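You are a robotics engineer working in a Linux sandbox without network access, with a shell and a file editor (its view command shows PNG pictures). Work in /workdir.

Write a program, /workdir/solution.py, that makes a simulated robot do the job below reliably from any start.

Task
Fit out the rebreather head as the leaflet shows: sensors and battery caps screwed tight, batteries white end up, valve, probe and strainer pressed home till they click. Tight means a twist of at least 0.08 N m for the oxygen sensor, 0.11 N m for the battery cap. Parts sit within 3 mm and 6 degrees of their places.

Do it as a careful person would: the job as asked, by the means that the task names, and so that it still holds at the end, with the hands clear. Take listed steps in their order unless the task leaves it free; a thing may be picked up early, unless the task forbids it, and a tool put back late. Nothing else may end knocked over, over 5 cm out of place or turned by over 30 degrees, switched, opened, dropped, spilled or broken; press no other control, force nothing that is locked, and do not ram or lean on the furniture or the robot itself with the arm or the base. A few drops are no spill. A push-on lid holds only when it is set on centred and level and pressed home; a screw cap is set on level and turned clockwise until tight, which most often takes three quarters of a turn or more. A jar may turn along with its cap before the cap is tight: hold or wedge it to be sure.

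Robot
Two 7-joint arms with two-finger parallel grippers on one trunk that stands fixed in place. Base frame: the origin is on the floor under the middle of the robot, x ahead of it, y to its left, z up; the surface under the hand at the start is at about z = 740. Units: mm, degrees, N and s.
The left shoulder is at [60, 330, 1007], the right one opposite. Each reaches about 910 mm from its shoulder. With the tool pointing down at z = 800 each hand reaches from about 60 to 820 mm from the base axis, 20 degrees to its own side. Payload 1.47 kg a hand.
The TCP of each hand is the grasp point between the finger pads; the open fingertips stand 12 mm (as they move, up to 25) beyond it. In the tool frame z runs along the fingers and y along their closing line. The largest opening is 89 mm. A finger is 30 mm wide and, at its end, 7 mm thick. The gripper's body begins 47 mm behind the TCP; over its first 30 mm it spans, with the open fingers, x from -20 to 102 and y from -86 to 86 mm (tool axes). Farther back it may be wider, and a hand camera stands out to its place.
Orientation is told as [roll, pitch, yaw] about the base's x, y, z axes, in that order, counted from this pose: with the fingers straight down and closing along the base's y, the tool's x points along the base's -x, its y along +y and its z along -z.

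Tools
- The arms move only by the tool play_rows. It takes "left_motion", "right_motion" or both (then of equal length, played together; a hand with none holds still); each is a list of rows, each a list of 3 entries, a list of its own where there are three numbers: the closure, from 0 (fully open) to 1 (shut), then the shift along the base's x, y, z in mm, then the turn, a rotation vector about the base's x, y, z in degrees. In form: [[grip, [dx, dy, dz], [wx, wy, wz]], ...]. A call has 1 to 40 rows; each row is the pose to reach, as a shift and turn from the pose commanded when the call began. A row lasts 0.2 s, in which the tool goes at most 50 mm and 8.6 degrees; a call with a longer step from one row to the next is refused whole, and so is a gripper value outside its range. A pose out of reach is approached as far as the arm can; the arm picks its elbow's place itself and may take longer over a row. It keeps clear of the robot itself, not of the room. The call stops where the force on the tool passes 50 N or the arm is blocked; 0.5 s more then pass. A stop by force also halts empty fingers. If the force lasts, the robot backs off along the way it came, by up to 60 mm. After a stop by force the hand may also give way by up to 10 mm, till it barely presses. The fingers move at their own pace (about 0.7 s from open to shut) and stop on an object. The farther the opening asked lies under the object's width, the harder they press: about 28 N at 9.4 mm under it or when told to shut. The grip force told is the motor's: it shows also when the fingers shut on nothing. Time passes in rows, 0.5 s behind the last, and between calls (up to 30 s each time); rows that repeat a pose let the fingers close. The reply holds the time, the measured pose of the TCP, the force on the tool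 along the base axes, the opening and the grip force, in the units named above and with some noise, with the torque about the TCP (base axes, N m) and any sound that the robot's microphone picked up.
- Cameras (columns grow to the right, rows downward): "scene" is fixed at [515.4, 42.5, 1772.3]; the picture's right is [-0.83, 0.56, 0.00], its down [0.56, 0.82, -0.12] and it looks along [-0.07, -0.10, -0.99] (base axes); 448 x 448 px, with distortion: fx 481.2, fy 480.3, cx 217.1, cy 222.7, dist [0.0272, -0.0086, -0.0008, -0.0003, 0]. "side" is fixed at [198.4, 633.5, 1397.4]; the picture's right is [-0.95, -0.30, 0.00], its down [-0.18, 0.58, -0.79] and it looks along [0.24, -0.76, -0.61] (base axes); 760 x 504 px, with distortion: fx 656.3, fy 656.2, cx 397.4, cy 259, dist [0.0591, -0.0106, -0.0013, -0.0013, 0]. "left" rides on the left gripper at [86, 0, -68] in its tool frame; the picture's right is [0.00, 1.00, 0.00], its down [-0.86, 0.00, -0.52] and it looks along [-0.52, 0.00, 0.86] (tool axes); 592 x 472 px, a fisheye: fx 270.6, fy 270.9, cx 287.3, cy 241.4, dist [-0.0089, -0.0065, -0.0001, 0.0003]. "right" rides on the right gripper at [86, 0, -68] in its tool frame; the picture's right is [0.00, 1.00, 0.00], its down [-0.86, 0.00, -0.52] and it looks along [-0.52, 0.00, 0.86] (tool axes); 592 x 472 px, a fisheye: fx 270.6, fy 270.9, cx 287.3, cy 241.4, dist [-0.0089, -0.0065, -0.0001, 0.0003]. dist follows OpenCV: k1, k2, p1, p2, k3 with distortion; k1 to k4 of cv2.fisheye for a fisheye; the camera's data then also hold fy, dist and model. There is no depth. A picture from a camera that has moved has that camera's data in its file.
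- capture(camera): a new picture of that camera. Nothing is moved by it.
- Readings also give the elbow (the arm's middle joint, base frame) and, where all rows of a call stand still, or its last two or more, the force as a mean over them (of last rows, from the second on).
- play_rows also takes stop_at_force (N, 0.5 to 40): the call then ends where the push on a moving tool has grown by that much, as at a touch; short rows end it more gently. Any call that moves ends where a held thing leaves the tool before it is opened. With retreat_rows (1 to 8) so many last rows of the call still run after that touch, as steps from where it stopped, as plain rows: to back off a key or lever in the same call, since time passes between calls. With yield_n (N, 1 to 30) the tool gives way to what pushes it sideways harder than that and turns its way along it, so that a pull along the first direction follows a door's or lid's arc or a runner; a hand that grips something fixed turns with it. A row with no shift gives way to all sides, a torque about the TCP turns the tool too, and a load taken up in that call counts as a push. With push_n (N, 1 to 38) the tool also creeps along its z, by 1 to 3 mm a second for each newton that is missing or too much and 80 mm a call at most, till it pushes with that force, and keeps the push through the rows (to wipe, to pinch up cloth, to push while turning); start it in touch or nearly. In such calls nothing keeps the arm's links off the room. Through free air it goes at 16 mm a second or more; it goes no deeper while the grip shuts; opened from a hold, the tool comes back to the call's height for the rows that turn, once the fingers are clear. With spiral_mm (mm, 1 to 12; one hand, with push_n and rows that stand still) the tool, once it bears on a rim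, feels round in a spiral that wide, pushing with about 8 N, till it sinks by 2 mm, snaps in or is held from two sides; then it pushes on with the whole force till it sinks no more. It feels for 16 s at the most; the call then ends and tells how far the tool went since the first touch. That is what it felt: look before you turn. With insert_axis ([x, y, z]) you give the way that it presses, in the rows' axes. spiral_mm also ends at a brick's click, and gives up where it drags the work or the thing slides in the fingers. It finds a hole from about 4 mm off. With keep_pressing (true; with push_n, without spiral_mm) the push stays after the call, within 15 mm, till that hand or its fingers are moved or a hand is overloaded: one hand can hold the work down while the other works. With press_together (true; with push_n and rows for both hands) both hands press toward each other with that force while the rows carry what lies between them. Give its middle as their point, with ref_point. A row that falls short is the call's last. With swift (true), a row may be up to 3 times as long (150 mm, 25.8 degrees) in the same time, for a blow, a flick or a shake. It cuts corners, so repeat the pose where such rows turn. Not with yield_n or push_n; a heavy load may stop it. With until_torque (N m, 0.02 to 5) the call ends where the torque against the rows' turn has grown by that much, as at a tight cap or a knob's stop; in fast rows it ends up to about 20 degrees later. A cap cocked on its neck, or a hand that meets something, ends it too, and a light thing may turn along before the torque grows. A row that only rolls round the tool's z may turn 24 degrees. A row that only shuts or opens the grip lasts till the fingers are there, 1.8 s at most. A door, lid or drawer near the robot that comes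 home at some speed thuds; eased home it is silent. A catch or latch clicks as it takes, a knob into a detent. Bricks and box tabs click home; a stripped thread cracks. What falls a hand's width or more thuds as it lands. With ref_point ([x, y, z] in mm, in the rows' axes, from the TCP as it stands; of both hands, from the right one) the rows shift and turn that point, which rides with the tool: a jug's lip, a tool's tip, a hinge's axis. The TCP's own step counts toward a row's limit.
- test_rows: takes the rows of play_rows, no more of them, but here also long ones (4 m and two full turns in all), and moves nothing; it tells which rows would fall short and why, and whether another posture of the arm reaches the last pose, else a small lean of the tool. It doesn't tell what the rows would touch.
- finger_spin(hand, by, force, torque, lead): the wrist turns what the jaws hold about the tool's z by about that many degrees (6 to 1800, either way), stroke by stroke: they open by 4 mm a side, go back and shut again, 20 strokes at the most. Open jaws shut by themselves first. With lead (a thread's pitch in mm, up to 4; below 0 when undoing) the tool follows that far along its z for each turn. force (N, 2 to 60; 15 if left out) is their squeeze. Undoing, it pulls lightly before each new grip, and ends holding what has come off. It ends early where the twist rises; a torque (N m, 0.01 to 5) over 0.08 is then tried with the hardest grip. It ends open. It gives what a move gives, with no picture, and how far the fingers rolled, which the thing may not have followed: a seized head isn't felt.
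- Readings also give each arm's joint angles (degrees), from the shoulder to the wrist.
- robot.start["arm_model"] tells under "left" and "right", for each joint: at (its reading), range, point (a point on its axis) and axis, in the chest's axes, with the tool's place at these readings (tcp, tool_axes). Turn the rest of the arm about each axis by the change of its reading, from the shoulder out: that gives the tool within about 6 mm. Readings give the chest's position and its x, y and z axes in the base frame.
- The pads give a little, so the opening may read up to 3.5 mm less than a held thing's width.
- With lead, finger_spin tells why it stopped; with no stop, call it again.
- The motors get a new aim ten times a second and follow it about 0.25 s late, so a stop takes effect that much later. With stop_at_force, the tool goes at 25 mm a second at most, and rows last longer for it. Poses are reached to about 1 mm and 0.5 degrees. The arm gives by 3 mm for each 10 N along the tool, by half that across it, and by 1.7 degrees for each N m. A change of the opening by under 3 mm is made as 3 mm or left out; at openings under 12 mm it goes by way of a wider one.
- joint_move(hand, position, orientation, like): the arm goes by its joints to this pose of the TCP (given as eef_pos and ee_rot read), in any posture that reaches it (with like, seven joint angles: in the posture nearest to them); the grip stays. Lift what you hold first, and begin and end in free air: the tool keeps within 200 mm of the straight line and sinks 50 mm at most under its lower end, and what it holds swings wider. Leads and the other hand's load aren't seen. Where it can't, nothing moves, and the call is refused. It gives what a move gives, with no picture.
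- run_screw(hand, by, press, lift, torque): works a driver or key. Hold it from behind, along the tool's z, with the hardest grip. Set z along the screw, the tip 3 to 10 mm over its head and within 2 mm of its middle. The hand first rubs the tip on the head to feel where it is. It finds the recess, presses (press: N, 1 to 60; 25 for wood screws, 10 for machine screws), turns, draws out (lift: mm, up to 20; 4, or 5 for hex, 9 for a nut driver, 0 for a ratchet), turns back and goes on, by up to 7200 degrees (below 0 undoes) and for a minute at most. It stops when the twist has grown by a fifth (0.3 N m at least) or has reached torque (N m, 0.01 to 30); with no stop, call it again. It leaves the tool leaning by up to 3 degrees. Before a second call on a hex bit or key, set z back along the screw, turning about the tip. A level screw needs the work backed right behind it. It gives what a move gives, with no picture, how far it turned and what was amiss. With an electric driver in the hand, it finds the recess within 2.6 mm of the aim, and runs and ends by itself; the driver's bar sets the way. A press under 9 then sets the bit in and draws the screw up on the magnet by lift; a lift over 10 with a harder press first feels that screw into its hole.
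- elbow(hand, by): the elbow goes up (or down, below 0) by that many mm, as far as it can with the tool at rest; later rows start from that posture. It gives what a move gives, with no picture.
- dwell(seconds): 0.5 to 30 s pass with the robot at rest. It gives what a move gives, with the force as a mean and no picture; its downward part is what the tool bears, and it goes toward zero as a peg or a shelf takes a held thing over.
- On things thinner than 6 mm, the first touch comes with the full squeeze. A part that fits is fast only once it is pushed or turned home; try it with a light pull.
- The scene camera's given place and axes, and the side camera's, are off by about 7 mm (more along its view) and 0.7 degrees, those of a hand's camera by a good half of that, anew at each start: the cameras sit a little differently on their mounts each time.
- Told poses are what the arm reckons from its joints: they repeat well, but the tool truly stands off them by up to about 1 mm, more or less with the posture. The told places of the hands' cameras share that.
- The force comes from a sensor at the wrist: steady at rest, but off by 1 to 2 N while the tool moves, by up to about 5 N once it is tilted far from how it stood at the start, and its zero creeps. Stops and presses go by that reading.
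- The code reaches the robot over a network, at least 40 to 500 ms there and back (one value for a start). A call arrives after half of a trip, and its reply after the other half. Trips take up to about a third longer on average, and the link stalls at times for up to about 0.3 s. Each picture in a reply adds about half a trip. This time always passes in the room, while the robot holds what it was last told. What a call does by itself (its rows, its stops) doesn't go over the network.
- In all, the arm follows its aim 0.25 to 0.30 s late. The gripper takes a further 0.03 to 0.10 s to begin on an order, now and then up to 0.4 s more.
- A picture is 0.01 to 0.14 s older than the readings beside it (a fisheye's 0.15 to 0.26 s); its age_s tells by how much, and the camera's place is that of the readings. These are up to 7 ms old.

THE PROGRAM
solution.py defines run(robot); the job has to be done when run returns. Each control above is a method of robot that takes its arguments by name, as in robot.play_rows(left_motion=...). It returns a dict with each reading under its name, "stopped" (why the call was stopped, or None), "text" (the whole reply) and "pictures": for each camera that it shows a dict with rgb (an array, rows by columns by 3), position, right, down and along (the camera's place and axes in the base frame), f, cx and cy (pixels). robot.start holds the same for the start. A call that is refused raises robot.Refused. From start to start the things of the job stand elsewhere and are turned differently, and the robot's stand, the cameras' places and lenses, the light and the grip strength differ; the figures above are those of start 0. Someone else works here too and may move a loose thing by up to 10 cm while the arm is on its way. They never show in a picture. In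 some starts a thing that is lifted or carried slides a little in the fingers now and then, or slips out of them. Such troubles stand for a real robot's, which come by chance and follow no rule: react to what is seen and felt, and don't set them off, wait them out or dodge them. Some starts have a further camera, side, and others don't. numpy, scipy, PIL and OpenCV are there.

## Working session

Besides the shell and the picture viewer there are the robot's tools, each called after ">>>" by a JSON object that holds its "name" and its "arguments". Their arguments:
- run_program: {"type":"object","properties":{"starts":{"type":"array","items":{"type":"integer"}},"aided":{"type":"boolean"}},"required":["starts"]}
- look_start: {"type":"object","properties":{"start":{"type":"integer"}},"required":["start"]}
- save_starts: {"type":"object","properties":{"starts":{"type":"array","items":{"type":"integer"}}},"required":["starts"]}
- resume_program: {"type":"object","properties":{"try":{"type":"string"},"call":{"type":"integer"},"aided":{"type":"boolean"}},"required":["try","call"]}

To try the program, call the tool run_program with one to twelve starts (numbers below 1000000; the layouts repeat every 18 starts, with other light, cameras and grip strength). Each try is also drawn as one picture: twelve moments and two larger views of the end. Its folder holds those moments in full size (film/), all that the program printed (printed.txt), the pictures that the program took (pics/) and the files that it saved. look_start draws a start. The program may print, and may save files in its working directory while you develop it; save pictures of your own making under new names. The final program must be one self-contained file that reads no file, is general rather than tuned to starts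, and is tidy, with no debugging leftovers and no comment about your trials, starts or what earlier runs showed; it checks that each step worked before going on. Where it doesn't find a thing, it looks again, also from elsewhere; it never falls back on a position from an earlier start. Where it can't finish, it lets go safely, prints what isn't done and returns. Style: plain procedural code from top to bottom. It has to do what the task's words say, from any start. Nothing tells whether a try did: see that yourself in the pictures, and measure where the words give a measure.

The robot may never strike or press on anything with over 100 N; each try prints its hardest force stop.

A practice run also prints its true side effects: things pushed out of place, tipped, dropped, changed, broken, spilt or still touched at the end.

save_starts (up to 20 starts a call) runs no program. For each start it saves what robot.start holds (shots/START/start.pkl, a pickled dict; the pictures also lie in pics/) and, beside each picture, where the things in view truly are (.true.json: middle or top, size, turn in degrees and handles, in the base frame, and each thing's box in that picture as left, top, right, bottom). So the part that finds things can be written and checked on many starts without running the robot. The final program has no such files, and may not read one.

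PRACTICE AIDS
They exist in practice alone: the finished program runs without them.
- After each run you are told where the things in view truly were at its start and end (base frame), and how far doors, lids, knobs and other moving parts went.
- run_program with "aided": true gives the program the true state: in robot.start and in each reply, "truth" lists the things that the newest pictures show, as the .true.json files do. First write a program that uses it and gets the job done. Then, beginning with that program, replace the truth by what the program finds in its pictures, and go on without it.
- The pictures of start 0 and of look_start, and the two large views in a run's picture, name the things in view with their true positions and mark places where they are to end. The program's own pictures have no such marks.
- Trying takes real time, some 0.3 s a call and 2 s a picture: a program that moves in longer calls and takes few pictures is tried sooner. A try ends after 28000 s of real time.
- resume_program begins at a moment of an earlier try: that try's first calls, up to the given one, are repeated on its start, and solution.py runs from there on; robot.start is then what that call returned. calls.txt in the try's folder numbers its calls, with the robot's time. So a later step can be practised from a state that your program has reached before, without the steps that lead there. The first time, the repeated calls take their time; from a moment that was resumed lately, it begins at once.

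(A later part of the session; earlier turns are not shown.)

>>> {"name": "run_program", "arguments": {"starts": [810004,810005,810007,810008,810009,810012,810013,810016,810017,810002,810001,810003]}}

```text
start 810004: the program ran to its end; ended at 1308 s after 429 calls; force stops 0; side effects: none; picture: runs/040_start810004/film.png
truly, at the start (base frame, mm): sensor contact bar middle [590.0, 215.0, 769.0], turned -90.0 degrees; battery middle [475.0, -180.0, 783.0], turned -141.0 degrees; battery middle [671.0, -209.0, 783.0], turned -124.0 degrees; centre tube middle [699.0, 149.0, 791.0], turned -91.0 degrees; water trap sleeve middle [484.0, 70.0, 769.0], turned -75.0 degrees; oxygen sensor middle [476.0, -21.0, 766.0], turned 36.0 degrees; oxygen sensor middle [552.0, 248.0, 766.0], turned -25.0 degrees; oxygen sensor middle [473.0, 261.0, 765.0], turned 29.0 degrees; battery cap middle [477.0, 153.0, 765.0], turned -77.0 degrees; battery cap middle [620.0, -194.0, 765.0], turned -63.0 degrees; solenoid valve middle [622.0, -103.0, 764.0], turned 126.0 degrees; temperature probe middle [409.0, -150.0, 748.0], turned -172.0 degrees; strainer cap middle [548.0, -247.0, 759.0], turned 73.0 degrees; rebreather head middle [630.0, 20.0, 797.0], turned -90.0 degrees; rebreather job board middle [605.0, 20.0, 754.0], turned -90.0 degrees
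truly, at the end (base frame, mm): sensor contact bar middle [588.0, 20.0, 839.0], turned -90.0 degrees; battery middle [658.0, 74.0, 823.0], turned -106.0 degrees; battery middle [658.0, -34.0, 823.0], turned -114.0 degrees; centre tube middle [641.0, 20.0, 831.0], turned -103.0 degrees; water trap sleeve middle [642.0, 21.0, 829.0], turned -129.0 degrees; oxygen sensor middle [588.0, 76.0, 819.0], turned -122.0 degrees; oxygen sensor middle [588.0, -36.0, 819.0], turned 132.0 degrees; oxygen sensor middle [588.0, 20.0, 819.0], turned -104.0 degrees; battery cap middle [658.0, 74.0, 847.0], turned -76.0 degrees; battery cap middle [658.0, -34.0, 847.0], turned -48.0 degrees; solenoid valve middle [696.0, 42.0, 819.0], turned 116.0 degrees; temperature probe middle [696.0, -4.0, 816.0], turned 153.0 degrees; strainer cap middle [641.0, 20.0, 867.0], turned 112.0 degrees
right sensor (the sensor slipped out of the left hand)
The head is fitted out.

start 810005: the program ran to its end; ended at 1355 s after 477 calls; force stops 0; side effects: none; picture: runs/040_start810005/film.png
truly, at the start (base frame, mm): sensor contact bar middle [590.0, 115.0, 769.0], turned -90.0 degrees; battery middle [479.0, -109.0, 783.0], turned 142.0 degrees; battery middle [432.0, -201.0, 749.0], turned 87.0 degrees; centre tube middle [675.0, 160.0, 791.0], turned 90.0 degrees; water trap sleeve middle [701.0, 62.0, 769.0], turned 136.0 degrees; oxygen sensor middle [891.0, 175.0, 755.0], turned 178.0 degrees; oxygen sensor middle [475.0, 115.0, 766.0], turned 0.0 degrees; oxygen sensor middle [506.0, -60.0, 766.0], turned 169.0 degrees; battery cap middle [497.0, -1.0, 765.0], turned -96.0 degrees; battery cap middle [656.0, -204.0, 765.0], turned -86.0 degrees; solenoid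 valve middle [598.0, -232.0, 764.0], turned 81.0 degrees; temperature probe middle [717.0, -258.0, 758.0], turned -44.0 degrees; strainer cap middle [750.0, -363.0, 754.0], turned -127.0 degrees; rebreather head middle [630.0, -80.0, 797.0], turned -90.0 degrees; rebreather job board middle [605.0, -80.0, 754.0], turned -90.0 degrees
truly, at the end (base frame, mm): sensor contact bar middle [588.0, -79.0, 839.0], turned -90.0 degrees; battery middle [658.0, -26.0, 823.0], turned 138.0 degrees; battery middle [657.0, -133.0, 823.0], turned -126.0 degrees; centre tube middle [642.0, -79.0, 831.0], turned 48.0 degrees; water trap sleeve middle [642.0, -79.0, 829.0], turned -109.0 degrees; oxygen sensor middle [588.0, -135.0, 819.0], turned -39.0 degrees; oxygen sensor middle [588.0, -23.0, 819.0], turned -100.0 degrees; oxygen sensor middle [588.0, -79.0, 819.0], turned -126.0 degrees; battery cap middle [658.0, -25.0, 847.0], turned -104.0 degrees; battery cap middle [658.0, -133.0, 847.0], turned -20.0 degrees; solenoid valve middle [696.0, -58.0, 819.0], turned -119.0 degrees; temperature probe middle [696.0, -104.0, 816.0], turned -99.0 degrees; strainer cap middle [642.0, -79.0, 867.0], turned -119.0 degrees
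contact bar (the bar slipped out of the right hand)
sleeve (the sleeve is not seen in the right hand)
strainer (the strainer slipped out of the right hand)
The head is fitted out.

start 810007: the program ran to its end; ended at 1259 s after 398 calls; force stops 0; side effects: none; picture: runs/040_start810007/film.png
truly, at the start (base frame, mm): sensor contact bar middle [640.0, 165.0, 769.0], turned -90.0 degrees; battery middle [528.0, -236.0, 783.0], turned 69.0 degrees; battery middle [721.0, -252.0, 783.0], turned -17.0 degrees; centre tube middle [706.0, 195.0, 791.0], turned 134.0 degrees; water trap sleeve middle [720.0, 125.0, 769.0], turned 90.0 degrees; oxygen sensor middle [780.0, 224.0, 766.0], turned 0.0 degrees; oxygen sensor middle [521.0, 225.0, 765.0], turned -52.0 degrees; oxygen sensor middle [486.0, -75.0, 755.0], turned -150.0 degrees; battery cap middle [716.0, -151.0, 765.0], turned -84.0 degrees; battery cap middle [672.0, -264.0, 765.0], turned 147.0 degrees; solenoid valve middle [626.0, -167.0, 763.0], turned 69.0 degrees; temperature probe middle [768.0, -285.0, 759.0], turned 79.0 degrees; strainer cap middle [599.0, -239.0, 759.0], turned 70.0 degrees; rebreather head middle [680.0, -30.0, 797.0], turned -90.0 degrees; rebreather job board middle [655.0, -30.0, 754.0], turned -90.0 degrees
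truly, at the end (base frame, mm): sensor contact bar middle [638.0, -30.0, 839.0], turned -90.0 degrees; battery middle [708.0, 25.0, 823.0], turned 91.0 degrees; battery middle [708.0, -83.0, 823.0], turned 1.0 degrees; centre tube middle [692.0, -30.0, 831.0], turned 114.0 degrees; water trap sleeve middle [692.0, -30.0, 829.0], turned 20.0 degrees; oxygen sensor middle [637.0, -86.0, 819.0], turned 145.0 degrees; oxygen sensor middle [638.0, 26.0, 819.0], turned -108.0 degrees; oxygen sensor middle [638.0, -30.0, 819.0], turned 58.0 degrees; battery cap middle [708.0, 24.0, 847.0], turned -115.0 degrees; battery cap middle [707.0, -84.0, 847.0], turned 157.0 degrees; solenoid valve middle [746.0, -8.0, 819.0], turned -141.0 degrees; temperature probe middle [745.0, -54.0, 816.0], turned -111.0 degrees; strainer cap middle [692.0, -30.0, 867.0], turned -144.0 degrees
The head is fitted out.

start 810008: the program ran to its end; ended at 1265 s after 393 calls; force stops 0; side effects: none; picture: runs/040_start810008/film.png
truly, at the start (base frame, mm): sensor contact bar middle [540.0, 165.0, 769.0], turned -90.0 degrees; battery middle [382.0, -41.0, 749.0], turned -90.0 degrees; battery middle [456.0, -73.0, 783.0], turned -146.0 degrees; centre tube middle [445.0, 12.0, 791.0], turned -152.0 degrees; water trap sleeve middle [620.0, 125.0, 769.0], turned 90.0 degrees; oxygen sensor middle [679.0, 209.0, 765.0], turned 110.0 degrees; oxygen sensor middle [470.0, 153.0, 778.0], turned -90.0 degrees; oxygen sensor middle [620.0, 183.0, 766.0], turned -156.0 degrees; battery cap middle [503.0, -219.0, 765.0], turned -137.0 degrees; battery cap middle [438.0, -172.0, 765.0], turned -83.0 degrees; solenoid valve middle [642.0, -301.0, 763.0], turned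 -167.0 degrees; temperature probe middle [457.0, -127.0, 758.0], turned -112.0 degrees; strainer cap middle [657.0, -221.0, 759.0], turned 93.0 degrees; rebreather head middle [580.0, -30.0, 797.0], turned -90.0 degrees; rebreather job board middle [555.0, -30.0, 754.0], turned -90.0 degrees
truly, at the end (base frame, mm): sensor contact bar middle [539.0, -30.0, 839.0], turned -90.0 degrees; battery middle [608.0, -84.0, 823.0], turned 8.0 degrees; battery middle [609.0, 24.0, 823.0], turned -149.0 degrees; centre tube middle [592.0, -30.0, 831.0], turned -162.0 degrees; water trap sleeve middle [593.0, -31.0, 829.0], turned 17.0 degrees; oxygen sensor middle [538.0, -30.0, 819.0], turned 116.0 degrees; oxygen sensor middle [538.0, 26.0, 819.0], turned -95.0 degrees; oxygen sensor middle [538.0, -86.0, 819.0], turned 142.0 degrees; battery cap middle [608.0, 24.0, 847.0], turned -123.0 degrees; battery cap middle [608.0, -84.0, 847.0], turned -94.0 degrees; solenoid valve middle [646.0, -8.0, 820.0], turned -131.0 degrees; temperature probe middle [646.0, -54.0, 817.0], turned 121.0 degrees; strainer cap middle [592.0, -30.0, 867.0], turned 115.0 degrees; blue hose middle [702.0, -455.0, 744.0]; red hose middle [702.0, -573.0, 744.0]
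The head is fitted out.

start 810009: the program ran to its end; ended at 1375 s after 444 calls; force stops 0; side effects: none; picture: runs/040_start810009/film.png
truly, at the start (base frame, mm): sensor contact bar middle [590.0, 115.0, 769.0], turned -90.0 degrees; battery middle [704.0, -394.0, 749.0], turned 0.0 degrees; battery middle [606.0, -203.0, 783.0], turned -123.0 degrees; centre tube middle [707.0, 181.0, 791.0], turned 125.0 degrees; water trap sleeve middle [653.0, 103.0, 769.0], turned -176.0 degrees; oxygen sensor middle [492.0, 230.0, 755.0], turned 144.0 degrees; oxygen sensor middle [447.0, -19.0, 755.0], turned 168.0 degrees; oxygen sensor middle [450.0, 141.0, 760.0], turned 165.0 degrees; battery cap middle [441.0, -278.0, 756.0], turned -85.0 degrees; battery cap middle [546.0, -383.0, 756.0], turned -180.0 degrees; solenoid valve middle [428.0, -178.0, 753.0], turned -58.0 degrees; temperature probe middle [734.0, -307.0, 758.0], turned -29.0 degrees; strainer cap middle [459.0, 25.0, 757.0], turned 69.0 degrees; rebreather head middle [630.0, -80.0, 797.0], turned -90.0 degrees; rebreather job board middle [605.0, -80.0, 754.0], turned -90.0 degrees
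truly, at the end (base frame, mm): sensor contact bar middle [588.0, -80.0, 839.0], turned -90.0 degrees; battery middle [657.0, -133.0, 823.0], turned 61.0 degrees; battery middle [658.0, -26.0, 823.0], turned -108.0 degrees; centre tube middle [642.0, -80.0, 831.0], turned 101.0 degrees; water trap sleeve middle [642.0, -80.0, 829.0], turned -118.0 degrees; oxygen sensor middle [588.0, -24.0, 819.0], turned -110.0 degrees; oxygen sensor middle [588.0, -136.0, 819.0], turned 76.0 degrees; oxygen sensor middle [588.0, -80.0, 819.0], turned -138.0 degrees; battery cap middle [658.0, -134.0, 847.0], turned -25.0 degrees; battery cap middle [658.0, -26.0, 847.0], turned -164.0 degrees; solenoid valve middle [696.0, -58.0, 819.0], turned -178.0 degrees; temperature probe middle [696.0, -104.0, 816.0], turned -107.0 degrees; strainer cap middle [642.0, -80.0, 867.0], turned 5.0 degrees
The head is fitted out.

start 810012: the program ran to its end; ended at 1235 s after 425 calls; force stops 0; side effects: none; picture: runs/040_start810012/film.png
truly, at the start (base frame, mm): sensor contact bar middle [590.0, 165.0, 769.0], turned -90.0 degrees; battery middle [430.0, 123.0, 749.0], turned -92.0 degrees; battery middle [429.0, -249.0, 749.0], turned -90.0 degrees; centre tube middle [725.0, 245.0, 791.0], turned -74.0 degrees; water trap sleeve middle [716.0, 162.0, 769.0], turned -102.0 degrees; oxygen sensor middle [435.0, 10.0, 754.0], turned -179.0 degrees; oxygen sensor middle [553.0, 196.0, 765.0], turned -35.0 degrees; oxygen sensor middle [637.0, 186.0, 766.0], turned 49.0 degrees; battery cap middle [682.0, -162.0, 765.0], turned -1.0 degrees; battery cap middle [624.0, -245.0, 765.0], turned -109.0 degrees; solenoid valve middle [566.0, -420.0, 753.0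], turned -89.0 degrees; temperature probe middle [666.0, -307.0, 758.0], turned 34.0 degrees; strainer cap middle [697.0, -221.0, 759.0], turned 171.0 degrees; rebreather head middle [630.0, -30.0, 797.0], turned -90.0 degrees; rebreather job board middle [605.0, -30.0, 754.0], turned -90.0 degrees; red hose middle [752.0, -573.0, 744.0]
truly, at the end (base frame, mm): sensor contact bar middle [589.0, -30.0, 839.0], turned -90.0 degrees; battery middle [659.0, 25.0, 823.0], turned 71.0 degrees; battery middle [658.0, -83.0, 823.0], turned -59.0 degrees; centre tube middle [643.0, -29.0, 831.0], turned -94.0 degrees; water trap sleeve middle [643.0, -29.0, 829.0], turned 165.0 degrees; oxygen sensor middle [588.0, -29.0, 819.0], turned -48.0 degrees; oxygen sensor middle [588.0, -85.0, 819.0], turned 168.0 degrees; oxygen sensor middle [588.0, 27.0, 819.0], turned 137.0 degrees; battery cap middle [658.0, 25.0, 847.0], turned 63.0 degrees; battery cap middle [658.0, -83.0, 847.0], turned -99.0 degrees; solenoid valve middle [696.0, -8.0, 819.0], turned 9.0 degrees; temperature probe middle [696.0, -54.0, 817.0], turned -109.0 degrees; strainer cap middle [643.0, -29.0, 867.0], turned -166.0 degrees
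The head is fitted out.

start 810013: the program ran to its end; ended at 1126 s after 385 calls; force stops 0; side effects: none; picture: runs/040_start810013/film.png
truly, at the start (base frame, mm): sensor contact bar middle [490.0, 215.0, 769.0], turned -90.0 degrees; battery middle [387.0, -148.0, 783.0], turned -18.0 degrees; battery middle [502.0, -200.0, 783.0], turned -80.0 degrees; centre tube middle [641.0, 269.0, 791.0], turned 179.0 degrees; water trap sleeve middle [566.0, 275.0, 769.0], turned 115.0 degrees; oxygen sensor middle [634.0, 177.0, 766.0], turned -30.0 degrees; oxygen sensor middle [554.0, 168.0, 766.0], turned 66.0 degrees; oxygen sensor middle [313.0, 45.0, 754.0], turned 49.0 degrees; battery cap middle [630.0, -119.0, 765.0], turned -158.0 degrees; battery cap middle [370.0, -14.0, 765.0], turned -82.0 degrees; solenoid valve middle [439.0, -181.0, 764.0], turned 116.0 degrees; temperature probe middle [620.0, -185.0, 759.0], turned -14.0 degrees; strainer cap middle [653.0, -232.0, 757.0], turned 35.0 degrees; rebreather head middle [530.0, 20.0, 797.0], turned -90.0 degrees; rebreather job board middle [505.0, 20.0, 754.0], turned -90.0 degrees; rebreather head leaflet middle [807.0, 8.0, 873.0], turned -88.0 degrees
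truly, at the end (base frame, mm): sensor contact bar middle [488.0, 21.0, 839.0], turned -90.0 degrees; battery middle [558.0, 74.0, 823.0], turned 10.0 degrees; battery middle [558.0, -34.0, 823.0], turned -68.0 degrees; centre tube middle [541.0, 20.0, 831.0], turned 157.0 degrees; water trap sleeve middle [542.0, 21.0, 829.0], turned 31.0 degrees; oxygen sensor middle [488.0, 76.0, 819.0], turned 119.0 degrees; oxygen sensor middle [488.0, 20.0, 819.0], turned -142.0 degrees; oxygen sensor middle [488.0, -36.0, 819.0], turned 141.0 degrees; battery cap middle [558.0, 74.0, 847.0], turned -133.0 degrees; battery cap middle [558.0, -34.0, 847.0], turned -72.0 degrees; solenoid valve middle [596.0, 42.0, 820.0], turned 143.0 degrees; temperature probe middle [596.0, -4.0, 820.0], turned -130.0 degrees; strainer cap middle [541.0, 20.0, 867.0], turned 69.0 degrees; red hose middle [652.0, -523.0, 744.0]; blue hose middle [652.0, -405.0, 744.0]
The head is fitted out.

start 810016: the program ran to its end; ended at 1327 s after 416 calls; force stops 0; side effects: none; picture: runs/040_start810016/film.png
truly, at the start (base frame, mm): sensor contact bar middle [540.0, 115.0, 769.0], turned -90.0 degrees; battery middle [428.0, -302.0, 783.0], turned -10.0 degrees; battery middle [463.0, -169.0, 783.0], turned -83.0 degrees; centre tube middle [665.0, 273.0, 758.0], turned 167.0 degrees; water trap sleeve middle [481.0, 217.0, 765.0], turned 64.0 degrees; oxygen sensor middle [679.0, 74.0, 766.0], turned -9.0 degrees; oxygen sensor middle [441.0, -35.0, 766.0], turned 10.0 degrees; oxygen sensor middle [401.0, 31.0, 759.0], turned 159.0 degrees; battery cap middle [686.0, -336.0, 765.0], turned -143.0 degrees; battery cap middle [452.0, -118.0, 765.0], turned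 -100.0 degrees; solenoid valve middle [494.0, -348.0, 764.0], turned 71.0 degrees; temperature probe middle [430.0, -236.0, 759.0], turned -28.0 degrees; strainer cap middle [566.0, -308.0, 759.0], turned 55.0 degrees; rebreather head middle [580.0, -80.0, 797.0], turned -90.0 degrees; rebreather job board middle [555.0, -80.0, 754.0], turned -90.0 degrees
truly, at the end (base frame, mm): sensor contact bar middle [538.0, -80.0, 839.0], turned -90.0 degrees; battery middle [608.0, -133.0, 823.0], turned 6.0 degrees; battery middle [608.0, -26.0, 823.0], turned -72.0 degrees; centre tube middle [592.0, -80.0, 831.0], turned 75.0 degrees; water trap sleeve middle [592.0, -80.0, 829.0], turned -34.0 degrees; oxygen sensor middle [538.0, -23.0, 819.0], turned 102.0 degrees; oxygen sensor middle [538.0, -79.0, 819.0], turned -139.0 degrees; oxygen sensor middle [538.0, -135.0, 819.0], turned -117.0 degrees; battery cap middle [608.0, -25.0, 847.0], turned -109.0 degrees; battery cap middle [608.0, -133.0, 847.0], turned -108.0 degrees; solenoid valve middle [646.0, -57.0, 819.0], turned -134.0 degrees; temperature probe middle [646.0, -103.0, 817.0], turned 100.0 degrees; strainer cap middle [592.0, -80.0, 867.0], turned 81.0 degrees; blue hose middle [703.0, -505.0, 744.0]; red hose middle [702.0, -623.0, 744.0]
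right sensor (no sensor is to be seen)
The head is fitted out.

start 810017: the program ran to its end; ended at 1428 s after 443 calls; force stops 0; side effects: none; picture: runs/040_start810017/film.png
truly, at the start (base frame, mm): sensor contact bar middle [640.0, 115.0, 769.0], turned -90.0 degrees; battery middle [637.0, -322.0, 783.0], turned 164.0 degrees; battery middle [771.0, -205.0, 783.0], turned 56.0 degrees; centre tube middle [757.0, 187.0, 791.0], turned -107.0 degrees; water trap sleeve middle [681.0, -214.0, 769.0], turned 153.0 degrees; oxygen sensor middle [499.0, 64.0, 759.0], turned 156.0 degrees; oxygen sensor middle [750.0, 93.0, 766.0], turned -20.0 degrees; oxygen sensor middle [517.0, 118.0, 765.0], turned 73.0 degrees; battery cap middle [727.0, -303.0, 765.0], turned -48.0 degrees; battery cap middle [485.0, -148.0, 757.0], turned 93.0 degrees; solenoid valve middle [522.0, -342.0, 763.0], turned 23.0 degrees; temperature probe middle [599.0, -298.0, 758.0], turned 15.0 degrees; strainer cap middle [547.0, -97.0, 759.0], turned -113.0 degrees; rebreather head middle [680.0, -80.0, 797.0], turned -90.0 degrees; rebreather job board middle [655.0, -80.0, 754.0], turned -90.0 degrees; blue hose middle [803.0, -505.0, 744.0]
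truly, at the end (base frame, mm): sensor contact bar middle [637.0, -80.0, 839.0], turned -91.0 degrees; battery middle [707.0, -135.0, 823.0], turned -172.0 degrees; battery middle [707.0, -27.0, 823.0], turned 67.0 degrees; centre tube middle [691.0, -81.0, 831.0], turned -83.0 degrees; water trap sleeve middle [691.0, -80.0, 829.0], turned -74.0 degrees; oxygen sensor middle [637.0, -80.0, 819.0], turned 142.0 degrees; oxygen sensor middle [637.0, -136.0, 819.0], turned 131.0 degrees; oxygen sensor middle [638.0, -24.0, 819.0], turned 133.0 degrees; battery cap middle [708.0, -27.0, 847.0], turned -77.0 degrees; battery cap middle [707.0, -135.0, 847.0], turned 176.0 degrees; solenoid valve middle [746.0, -59.0, 820.0], turned -132.0 degrees; temperature probe middle [745.0, -105.0, 820.0], turned 98.0 degrees; strainer cap middle [691.0, -81.0, 867.0], turned -155.0 degrees
The head is fitted out.

start 810002: the program ran to its end; ended at 1289 s after 444 calls; force stops 0; side effects: none; picture: runs/040_start810002/film.png
truly, at the start (base frame, mm): sensor contact bar middle [590.0, 65.0, 769.0], turned -90.0 degrees; battery middle [432.0, -263.0, 749.0], turned -85.0 degrees; battery middle [562.0, -289.0, 783.0], turned 21.0 degrees; centre tube middle [819.0, 112.0, 758.0], turned -92.0 degrees; water trap sleeve middle [674.0, 108.0, 769.0], turned 75.0 degrees; oxygen sensor middle [506.0, 146.0, 765.0], turned 119.0 degrees; oxygen sensor middle [485.0, 53.0, 766.0], turned -23.0 degrees; oxygen sensor middle [487.0, -55.0, 766.0], turned -73.0 degrees; battery cap middle [577.0, -344.0, 765.0], turned -77.0 degrees; battery cap middle [678.0, -289.0, 765.0], turned -147.0 degrees; solenoid valve middle [559.0, -393.0, 764.0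], turned -82.0 degrees; temperature probe middle [513.0, -215.0, 758.0], turned 60.0 degrees; strainer cap middle [459.0, -350.0, 757.0], turned -32.0 degrees; rebreather head middle [630.0, -130.0, 797.0], turned -90.0 degrees; rebreather job board middle [605.0, -130.0, 754.0], turned -90.0 degrees
truly, at the end (base frame, mm): sensor contact bar middle [588.0, -130.0, 839.0], turned -90.0 degrees; battery middle [657.0, -184.0, 823.0], turned 20.0 degrees; battery middle [658.0, -76.0, 823.0], turned 37.0 degrees; centre tube middle [640.0, -130.0, 831.0], turned -125.0 degrees; water trap sleeve middle [641.0, -130.0, 829.0], turned 128.0 degrees; oxygen sensor middle [587.0, -186.0, 819.0], turned 98.0 degrees; oxygen sensor middle [587.0, -130.0, 819.0], turned 109.0 degrees; oxygen sensor middle [587.0, -74.0, 819.0], turned 136.0 degrees; battery cap middle [657.0, -184.0, 847.0], turned -64.0 degrees; battery cap middle [657.0, -76.0, 847.0], turned -127.0 degrees; solenoid valve middle [695.0, -108.0, 819.0], turned -112.0 degrees; temperature probe middle [695.0, -154.0, 817.0], turned 97.0 degrees; strainer cap middle [640.0, -130.0, 867.0], turned 1.0 degrees
strainer (the strainer is upside down in the right hand)
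The head is fitted out.

start 810001: the program ran to its end; ended at 1322 s after 467 calls; force stops 0; side effects: none; picture: runs/040_start810001/film.png
truly, at the start (base frame, mm): sensor contact bar middle [540.0, 215.0, 769.0], turned -90.0 degrees; battery middle [660.0, -139.0, 783.0], turned -142.0 degrees; battery middle [465.0, -304.0, 749.0], turned -1.0 degrees; centre tube middle [673.0, 375.0, 758.0], turned -178.0 degrees; water trap sleeve middle [620.0, 175.0, 769.0], turned 90.0 degrees; oxygen sensor middle [418.0, 261.0, 765.0], turned -94.0 degrees; oxygen sensor middle [424.0, 173.0, 766.0], turned 2.0 degrees; oxygen sensor middle [417.0, 52.0, 765.0], turned -78.0 degrees; battery cap middle [421.0, -124.0, 765.0], turned -145.0 degrees; battery cap middle [569.0, -209.0, 765.0], turned -73.0 degrees; solenoid valve middle [597.0, -114.0, 763.0], turned 18.0 degrees; temperature probe middle [675.0, -228.0, 758.0], turned -62.0 degrees; strainer cap middle [407.0, -268.0, 754.0], turned 126.0 degrees; rebreather head middle [580.0, 20.0, 797.0], turned -90.0 degrees; rebreather job board middle [555.0, 20.0, 754.0], turned -90.0 degrees
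truly, at the end (base frame, mm): sensor contact bar middle [539.0, 20.0, 839.0], turned -90.0 degrees; battery middle [608.0, 74.0, 823.0], turned -132.0 degrees; battery middle [608.0, -33.0, 823.0], turned 103.0 degrees; centre tube middle [592.0, 20.0, 831.0], turned 15.0 degrees; water trap sleeve middle [592.0, 20.0, 829.0], turned 17.0 degrees; oxygen sensor middle [538.0, 76.0, 819.0], turned 91.0 degrees; oxygen sensor middle [538.0, 20.0, 819.0], turned -99.0 degrees; oxygen sensor middle [538.0, -36.0, 819.0], turned -149.0 degrees; battery cap middle [608.0, 74.0, 847.0], turned -160.0 degrees; battery cap middle [608.0, -34.0, 847.0], turned -58.0 degrees; solenoid valve middle [646.0, 42.0, 819.0], turned -131.0 degrees; temperature probe middle [646.0, -4.0, 817.0], turned -109.0 degrees; strainer cap middle [592.0, 20.0, 867.0], turned 160.0 degrees; red hose middle [702.0, -523.0, 744.0]; blue hose middle [702.0, -405.0, 744.0]
contact bar (the bar slipped out of the left hand)
right battery (the battery slipped out of the right hand)
sleeve (the sleeve is not where it was)
The head is fitted out.

start 810003: the program ran to its end; ended at 1365 s after 432 calls; force stops 0; side effects: none; picture: runs/040_start810003/film.png
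truly, at the start (base frame, mm): sensor contact bar middle [540.0, 115.0, 769.0], turned -90.0 degrees; battery middle [611.0, -343.0, 783.0], turned 129.0 degrees; battery middle [378.0, -329.0, 749.0], turned -90.0 degrees; centre tube middle [651.0, 189.0, 791.0], turned 81.0 degrees; water trap sleeve middle [421.0, -150.0, 769.0], turned -152.0 degrees; oxygen sensor middle [600.0, 127.0, 766.0], turned 67.0 degrees; oxygen sensor middle [644.0, 57.0, 766.0], turned -59.0 degrees; oxygen sensor middle [415.0, 171.0, 765.0], turned 74.0 degrees; battery cap middle [395.0, 18.0, 757.0], turned 92.0 degrees; battery cap middle [557.0, -295.0, 765.0], turned -69.0 degrees; solenoid valve middle [442.0, -248.0, 764.0], turned -26.0 degrees; temperature probe middle [584.0, -197.0, 758.0], turned 75.0 degrees; strainer cap middle [675.0, -260.0, 759.0], turned 153.0 degrees; rebreather head middle [580.0, -80.0, 797.0], turned -90.0 degrees; rebreather job board middle [555.0, -80.0, 754.0], turned -90.0 degrees
truly, at the end (base frame, mm): sensor contact bar middle [539.0, -80.0, 839.0], turned -90.0 degrees; battery middle [609.0, -26.0, 823.0], turned 163.0 degrees; battery middle [609.0, -134.0, 823.0], turned 84.0 degrees; centre tube middle [592.0, -80.0, 831.0], turned 50.0 degrees; water trap sleeve middle [592.0, -80.0, 829.0], turned 175.0 degrees; oxygen sensor middle [538.0, -136.0, 819.0], turned 148.0 degrees; oxygen sensor middle [538.0, -80.0, 819.0], turned 94.0 degrees; oxygen sensor middle [538.0, -24.0, 819.0], turned 132.0 degrees; battery cap middle [608.0, -134.0, 847.0], turned 37.0 degrees; battery cap middle [608.0, -26.0, 847.0], turned -47.0 degrees; solenoid valve middle [646.0, -58.0, 819.0], turned 138.0 degrees; temperature probe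 middle [646.0, -104.0, 820.0], turned 104.0 degrees; strainer cap middle [592.0, -80.0, 867.0], turned -180.0 degrees; blue hose middle [703.0, -505.0, 744.0]; red hose middle [702.0, -623.0, 744.0]
The head is fitted out.
```

```bash
cd /workdir; ls runs/040_start810003; head -5 runs/040_start810003/calls.txt; ls runs/040_start810003/pics | head -8; ls runs/040_start810003/pics | wc -l; grep -n "ARM_GIVE" solution.py; sed -n 495,665p solution.py
```

```text
calls.txt
film
film.png
pics
printed.txt
solution.py
1 4.0 s play_rows
2 4.4 s capture
3 4.8 s capture
4 9.4 s play_rows
5 12.3 s play_rows
000_left.json
000_left.png
000_right.json
000_right.png
000_scene.json
000_scene.png
000_side.json
000_side.png
222
219:ARM_GIVE = 0.8
1929:        shift_by(hand, ARM_GIVE * (load(hand) - zero) * UP, rest=2)
def listen(reply):
    for line in reply["text"].splitlines():
        if line.startswith("heard"):
            world["sounds"] += [sound for sound in ("snap", "click", "pop") if sound in line]


def clicked():
    """Whether a part was heard to click home, and not to come out again."""
    return bool(world["sounds"]) and world["sounds"][-1] != "pop"


def send(control, **arguments):
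    """Calls a control of the robot and keeps its readings."""
    try:
        world["reading"] = getattr(world["robot"], control)(**arguments)
    except world["robot"].Refused as refusal:
        raise Setback(f"{control} was refused: {refusal}")
    world["commanded"].pop(arguments.get("hand"), None)
    listen(world["reading"])
    return world["reading"]


def tool(hand):
    """Measured position and axes of a hand's TCP."""
    reading = world["reading"]
    axes = Rotation.from_euler("xyz", reading[hand + "_ee_rot"], degrees=True).as_matrix()
    return np.array(reading[hand + "_eef_pos"]), axes @ TOOL_DOWN


def commanded(hand):
    """The pose from which a hand's next rows count."""
    return world["commanded"].get(hand) or tool(hand)


def note_arrival(hand, pose):
    """The readings scatter about the commanded pose, so they correct it only in part unless it was missed."""
    position, axes = tool(hand)
    shift, twist = position - pose[0], turn_vector(axes @ pose[1].T)
    share = 0.3 if length(shift) < 1.3 and length(twist) < 0.8 and not world["reading"]["stopped"] else 1
    world["commanded"][hand] = pose[0] + share * shift, turn(share * twist) @ pose[1]


def width(hand):
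    return world["reading"][hand + "_gripper_width"]


def joints(hand):
    return np.array(world["reading"][hand + "_joint angles"])


def arm_strain(hand, position, axes):
    """How far the arm must stretch for a pose, the wrist's twist from its middle, and its bend."""
    shoulder, z = world["shoulder"][hand], axes[..., 2]
    flange = position - FLANGE * z
    side = unit(across(shoulder - flange, z))
    for _ in range(3):
        line = flange + 76 * side - shoulder
        stretch = length(line)[..., None]
        ahead = (297.7**2 - 351.2**2 + stretch**2) / (2 * stretch)
        rise = np.sqrt(np.maximum(297.7**2 - ahead**2, 0)) + 77
        forearm = shoulder + ahead * unit(line) + rise * unit(across(UP, unit(line)))
        side = unit(across(forearm - flange, z))
    twist = np.degrees(np.arctan2(-dot(side, axes[..., 1]), -dot(side, axes[..., 0])))
    return stretch[..., 0], twist[..., 0], angle(flange + 76 * side - forearm, z)


def joint_senses(hand):
    """The signs with which the first joint reads a heading and the last one a twist."""
    model = world["robot"].start["arm_model"][hand]
    return np.sign(model["axis"][0][2]), -np.sign(np.dot(model["axis"][6], np.array(model["tool_axes"])[2]))


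def radial(hand, position):
    """The level direction from a shoulder to a position."""
    return unit(across(position - world["shoulder"][hand], UP))


def eased(hand, position, axes, limit=636):
    """The pose, leant outward as far as the arm needs to reach it."""
    for _ in range(100):
        if arm_strain(hand, position, axes)[0] <= limit:
            break
        axes = turn(0.5 * np.cross(radial(hand, position), UP)) @ axes
    return position, axes


def path(hand, start, goal, step, turn_step, unwind=False):
    """Poses on a straight line; with unwind the tool rolls the way that the wrist allows."""
    (p0, r0), (p1, r1) = start, goal
    lean = swing(r0[:, 2], r1[:, 2])
    roll = turn_vector((turn(lean) @ r0).T @ r1)[2]

    def poses(count):
        s = np.arange(count + 1)[:, None] / count
        return p0 + s * (p1 - p0), turn(s * lean) @ r0 @ turn(s * roll * UP)

    if unwind:
        twist = np.unwrap(arm_strain(hand, *poses(24))[1], period=360)
        twist += 360 * round((joint_senses(hand)[1] * joints(hand)[6] - twist[0]) / 360)
        roll += 360 * round(twist[-1] / 360)
    count = max(length(p1 - p0) / step, (length(lean) + abs(roll)) / turn_step)
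    return list(zip(*poses(int(count) + 1)))[1:]


def play(tracks, **options):
    """Plays lists of poses, one for each hand named, in as few calls as will do; returns why it was stopped."""
    count = max(len(track) for track in tracks.values())
    tracks = {hand: track + track[-1:] * (count - len(track)) for hand, track in tracks.items()}
    for first in range(0, count, 40):
        motions = {}
        for hand, track in tracks.items():
            p0, r0 = commanded(hand)
            steps = [((p - p0).tolist(), turn_vector(r @ r0.T).tolist()) for p, r in track[first : first + 40]]
            motions[hand + "_motion"] = [[world["grip"][hand], shift, twist] for shift, twist in steps]
        stopped = send("play_rows", **motions, **options)["stopped"]
        for hand, track in tracks.items():
            note_arrival(hand, track[: first + 40][-1])
        if stopped:
            break
    for hand, hold in list(world["held"].items()):
        if width(hand) < 0.2 * hold["width"] or (list(tracks) == [hand] and "left the tool" in (stopped or "")):
            raise Setback(f"the {world['held'].pop(hand)['kind']} slipped out of the {hand} hand")
    return stopped


def move(hand, position, axes=None, step=25, rest=0, **options):
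    """A straight move, with some rows at rest after it; returns why it was stopped."""
    start = commanded(hand)
    track = path(hand, start, (position, start[1] if axes is None else axes), step, 8.4)
    return play({hand: track + track[-1:] * rest}, **options)


def shift_by(hand, shift, **options):
    return move(hand, commanded(hand)[0] + shift, **options)


def stay(hand, rows, **options):
    return play({hand: [commanded(hand)] * rows}, **options)


def load(hand):
    """The force with which something bears a hand up."""
    return world["reading"][hand + "_contact_force"][2]


def press(hand, spot, force, depth):
    """From a touch, presses down in steps until a click, a force or a depth; returns the force reached.

    The arm gives way under the load, also outward, so its aim is moved to keep the TCP over a spot.
    The load is taken off again at the end.
    """
    (aim, axes), zero, lowest = commanded(hand), load(hand), tool(hand)[0][2] - depth
    step = 2.5 * UP + 0.5 * radial(hand, spot)
    for _ in range(30):
        aim = aim - step - 0.8 * across(tool(hand)[0] - spot, UP)
        if move(hand, aim, axes, rest=2):
            return 0
        world["commanded"][hand], reached = (aim, axes), load(hand) - zero
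        if clicked() or reached > force or tool(hand)[0][2] < lowest:
            break
    move(hand, tool(hand)[0], axes, step=5, rest=2)
    return reached


def set_opening(hand, opening, wait=True):
    """Sets the opening in mm, at once or along with the next move."""
    world["grip"][hand] = float(np.clip(1 - opening / FULL_OPENING, 0, 1))
    if wait:
        stay(hand, 1)
```

```bash
cd /workdir && for s in 810003 810013 810017; do echo == $s; awk '{printf "%s:%s:%s%s ", $1, $2, substr($4,1,4), ""; if (NR%12==0) print ""}' runs/040_start$s/calls.txt | sed -n '15,28p'; echo; done; sed -n 195,240p solution.py
```

```text
== 810003
169:636.9:play 170:639.5:play 171:640.8:play 172:642.2:play 173:647.8:play 174:648.1:capt 175:652.0:play 176:652.3:capt 177:656.2:play 178:659.1:play 179:660.6:play 180:662.0:play 
181:667.9:play 182:671.7:play 183:672.0:capt 184:672.5:capt 185:674.5:play 186:676.8:play 187:678.0:play 188:679.3:play 189:680.7:play 190:684.6:play 191:687.3:play 192:687.6:capt 
193:690.3:play 194:690.6:capt 195:692.8:play 196:694.9:play 197:696.3:play 198:697.8:play 199:699.2:play 200:700.6:play 201:702.1:play 202:703.5:play 203:705.4:play 204:706.8:play 
205:708.3:play 206:709.7:play 207:711.2:play 208:712.6:play 209:714.0:play 210:715.9:play 211:717.2:play 212:719.2:play 213:719.5:capt 214:724.6:play 215:724.9:capt 216:728.8:play 
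217:729.1:capt 218:733.4:play 219:736.4:play 220:738.4:play 221:739.8:play 222:747.7:play 223:750.3:play 224:751.6:play 225:752.8:play 226:758.9:play 227:762.6:play 228:762.9:capt 
229:766.8:play 230:767.1:capt 231:771.1:play 232:774.1:play 233:775.6:play 234:777.2:play 235:783.5:play 236:787.4:play 237:787.7:capt 238:788.2:capt 239:790.0:play 240:792.5:play 
241:793.7:play 242:794.9:play 243:796.4:play 244:800.3:play 245:803.0:play 246:803.4:capt 247:806.1:play 248:806.5:capt 249:808.6:play 250:810.4:play 251:811.8:play 252:813.2:play 
253:814.7:play 254:816.1:play 255:817.9:play 256:821.9:play 257:824.1:play 258:826.1:play 259:828.2:play 260:828.5:capt 261:834.0:play 262:834.3:capt 263:837.9:play 264:838.2:capt 
265:841.9:play 266:844.8:play 267:846.2:play 268:847.7:play 269:851.4:play 270:851.8:capt 271:854.3:play 272:854.6:capt 273:856.8:play 274:862.8:play 275:864.3:play 276:866.3:play 
277:866.6:capt 278:872.6:play 279:873.0:capt 280:876.8:play 281:877.1:capt 282:881.2:play 283:884.1:play 284:885.3:play 285:886.7:play 286:891.6:play 287:895.1:play 288:896.1:play 
289:897.4:play 290:900.0:join 291:902.0:play 292:902.4:capt 293:902.8:capt 294:904.6:play 295:907.0:play 296:908.5:play 297:909.7:play 298:911.1:play 299:914.8:play 300:917.9:play 
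301:918.2:capt 302:920.7:play 303:921.0:capt 304:923.2:play 305:929.0:play 306:930.8:play 307:932.8:play 308:933.2:capt 309:940.0:play 310:943.1:play 311:943.4:capt 312:947.2:play 
313:947.5:capt 314:951.6:play 315:954.6:play 316:956.4:play 317:957.9:play 318:961.5:play 319:961.8:capt 320:964.3:play 321:964.6:capt 322:966.8:play 323:968.9:play 324:970.1:play 
325:972.2:play 326:974.5:play 327:974.8:capt 328:977.8:play 329:1041.5:fing 330:1062.6:fing 331:1064.7:play 332:1065.0:capt 333:1071.6:play 334:1075.4:play 335:1075.7:capt 336:1079.5:play 

== 810013
169:579.0:play 170:580.0:play 171:581.0:play 172:587.3:play 173:587.3:capt 174:590.8:play 175:590.9:capt 176:594.6:play 177:597.4:play 178:598.6:play 179:599.8:play 180:604.3:play 
181:607.1:play 182:607.2:capt 183:607.3:capt 184:608.6:play 185:610.8:play 186:612.0:play 187:613.0:play 188:614.2:play 189:618.1:play 190:620.9:play 191:621.0:capt 192:623.3:play 
193:623.4:capt 194:625.0:play 195:626.9:play 196:628.1:play 197:629.3:play 198:630.5:play 199:631.7:play 200:632.9:play 201:634.3:play 202:635.5:play 203:636.7:play 204:637.9:play 
205:639.1:play 206:640.3:play 207:641.5:play 208:643.1:play 209:644.1:play 210:645.9:play 211:646.0:capt 212:650.2:play 213:650.3:capt 214:653.8:play 215:653.8:capt 216:657.5:play 
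217:660.1:play 218:661.3:play 219:662.5:play 220:668.0:play 221:672.0:play 222:672.1:capt 223:672.2:capt 224:673.5:play 225:675.7:play 226:676.9:play 227:677.9:play 228:679.1:play 
229:682.3:play 230:684.8:play 231:684.8:capt 232:687.2:play 233:687.3:capt 234:689.0:play 235:690.6:play 236:691.8:play 237:693.0:play 238:694.2:play 239:695.4:play 240:697.0:play 
241:700.2:play 242:702.2:play 243:704.0:play 244:705.8:play 245:705.9:capt 246:711.4:play 247:711.5:capt 248:714.8:play 249:714.8:capt 250:718.2:play 251:721.0:play 252:722.0:play 
253:723.2:play 254:726.7:play 255:726.7:capt 256:728.7:play 257:728.8:capt 258:730.5:play 259:736.2:play 260:737.2:play 261:739.0:play 262:739.1:capt 263:744.5:play 264:747.6:play 
265:747.6:capt 266:750.9:play 267:751.0:capt 268:754.1:play 269:757.0:play 270:757.9:play 271:759.1:play 272:762.2:play 273:762.2:capt 274:764.3:play 275:764.4:capt 276:766.2:play 
277:772.0:play 278:773.0:play 279:774.8:play 280:774.8:capt 281:779.6:play 282:779.7:capt 283:783.2:play 284:783.2:capt 285:787.0:play 286:789.8:play 287:791.3:play 288:792.5:play 
289:795.5:play 290:795.6:capt 291:797.6:play 292:797.7:capt 293:799.5:play 294:801.5:play 295:802.5:play 296:804.3:play 297:806.1:play 298:806.2:capt 299:808.8:play 300:872.5:fing 
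301:895.1:fing 302:896.9:play 303:897.0:capt 304:903.0:play 305:906.7:play 306:906.7:capt 307:910.2:play 308:910.3:capt 309:913.8:play 310:916.4:play 311:917.4:play 312:918.6:play 
313:921.7:play 314:921.7:capt 315:923.9:play 316:923.9:capt 317:925.9:play 318:927.8:play 319:928.8:play 320:930.6:play 321:932.4:play 322:932.5:capt 323:935.0:play 324:1008.3:fing 
325:1010.1:play 326:1010.1:capt 327:1015.8:play 328:1015.8:capt 329:1019.1:play 330:1019.2:capt 331:1023.0:play 332:1025.7:play 333:1026.7:play 334:1027.9:play 335:1031.2:play 336:1031.2:capt 

== 810017
169:653.8:capt 170:657.9:play 171:660.8:play 172:662.1:play 173:663.6:play 174:666.9:play 175:667.3:capt 176:669.6:play 177:669.9:capt 178:671.9:play 179:674.8:play 180:676.1:play 
181:678.2:play 182:678.6:capt 183:685.0:play 184:687.9:play 185:688.2:capt 186:692.1:play 187:692.5:capt 188:696.8:play 189:699.7:play 190:701.2:play 191:702.7:play 192:708.0:play 
193:711.5:play 194:711.8:capt 195:712.2:capt 196:714.1:play 197:716.6:play 198:717.9:play 199:719.3:play 200:720.7:play 201:724.8:play 202:727.9:play 203:728.3:capt 204:731.0:play 
205:731.4:capt 206:733.5:play 207:735.9:play 208:737.4:play 209:738.9:play 210:740.4:play 211:741.9:play 212:743.3:play 213:744.9:play 214:746.3:play 215:748.2:play 216:749.7:play 
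217:751.2:play 218:752.7:play 219:754.2:play 220:755.7:play 221:757.2:play 222:758.8:play 223:760.2:play 224:762.3:play 225:763.6:play 226:765.7:play 227:766.0:capt 228:772.6:play 
229:775.9:play 230:776.2:capt 231:780.3:play 232:780.6:capt 233:785.1:play 234:788.2:play 235:789.7:play 236:791.1:play 237:798.4:play 238:800.9:play 239:802.2:play 240:803.5:play 
241:808.8:play 242:812.9:play 243:813.3:capt 244:817.1:play 245:817.5:capt 246:821.5:play 247:824.5:play 248:825.9:play 249:827.3:play 250:831.7:play 251:835.8:play 252:836.2:capt 
253:836.7:capt 254:838.4:play 255:840.7:play 256:841.9:play 257:843.3:play 258:844.7:play 259:848.2:play 260:851.2:play 261:851.5:capt 262:854.2:play 263:854.6:capt 264:856.7:play 
265:858.7:play 266:860.3:play 267:861.8:play 268:863.3:play 269:864.8:play 270:866.7:play 271:869.9:play 272:872.2:play 273:874.3:play 274:876.4:play 275:876.7:capt 276:883.2:play 
277:883.5:capt 278:887.2:play 279:887.5:capt 280:891.2:play 281:894.1:play 282:895.4:play 283:896.9:play 284:900.3:play 285:900.6:capt 286:903.0:play 287:903.3:capt 288:905.5:play 
289:907.6:play 290:909.1:play 291:910.7:play 292:912.2:play 293:913.9:play 294:931.4:play 295:932.9:play 296:934.8:play 297:935.1:capt 298:937.3:play 299:937.6:capt 300:939.8:play 
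301:945.9:play 302:947.1:play 303:949.2:play 304:949.5:capt 305:955.6:play 306:955.9:capt 307:959.6:play 308:959.9:capt 309:963.6:play 310:966.7:play 311:967.9:play 312:969.4:play 
313:972.8:play 314:973.1:capt 315:975.5:play 316:975.8:capt 317:978.1:play 318:984.2:play 319:985.5:play 320:987.5:play 321:987.8:capt 322:993.4:play 323:993.7:capt 324:997.6:play 
325:997.9:capt 326:1002.1:play 327:1005.1:play 328:1006.6:play 329:1008.1:play 330:1011.8:play 331:1012.2:capt 332:1014.7:play 333:1015.1:capt 334:1017.5:play 335:1019.4:play 336:1020.8:play 

COLOURS = {
    "green": ((135, 162), (0.3, 1), (0.15, 2)),
    "yellow": ((42, 62), (0.5, 1), (0.25, 3)),
    "brass": ((38, 64), (0.3, 1), (0.25, 3)),
    "orange": ((14, 32), (0.5, 1), (0.4, 3)),
    "red": ((-12, 8), (0.45, 1), (0.12, 3)),
    "teal": ((174, 192), (0.44, 1), (0.2, 2)),
    "blue": ((212, 238), (0.42, 1), (0.2, 3)),
    "board": ((194, 208), (0.22, 0.36), (0.7, 1.4)),
    "grey": ((200, 222), (0.14, 0.215), (0.38, 0.92)),
    "dark": ((-180, 180), (0, 0.35), (0, 0.55)),
    "white": ((-180, 180), (0, 0.14), (0.8, 3)),
    "steel": ((-180, 180), (0, 0.2), (0, 3)),
}

# Outline of a finger as its camera sees it, from the tip of the pad: start, end, outward direction.
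FINGER_EDGES = [
    ((-10, 0, -2.2), (10, 0, -2.2), (0, 0, 1)),
    ((-14.5, 0, -24), (-14.5, 0, -7), (0, -1, 0)),
    ((15, 3.0, -2.0), (15, 5.5, -2.0), (0, 0, 1)),
    ((15, 7.5, -13), (15, 7.5, -4), (0, 1, 0)),
]

APPROACH, TAKING_GAP, RELEASE_GAP = 45, 16, 7
ARM_GIVE = 0.8
RETRIES = 7

# Where the cameras look from, ahead of the head and to either side of it.
SURVEY = [(-50, 130), (110, 170), (20, 340)]

# The same for a part that is not found so, with the cameras' height and the breadth that is searched.
FURTHER_SURVEYS = [
    ([(-100, 150), (-80, 320), (150, 330), (40, 120)], 260, 480),
    ([(-60, 480), (60, 540), (-60, 620)], 320, 850),
]


# Shapes of the parts, the head and the hand


def height(kind):
    return 2 * BAR_HALF[2] if kind == "bar" else STACKS[kind][-1][1]


def middle(part):
    return part["position"] + part["axes"][:, 2] * height(part["kind"]) / 2
```

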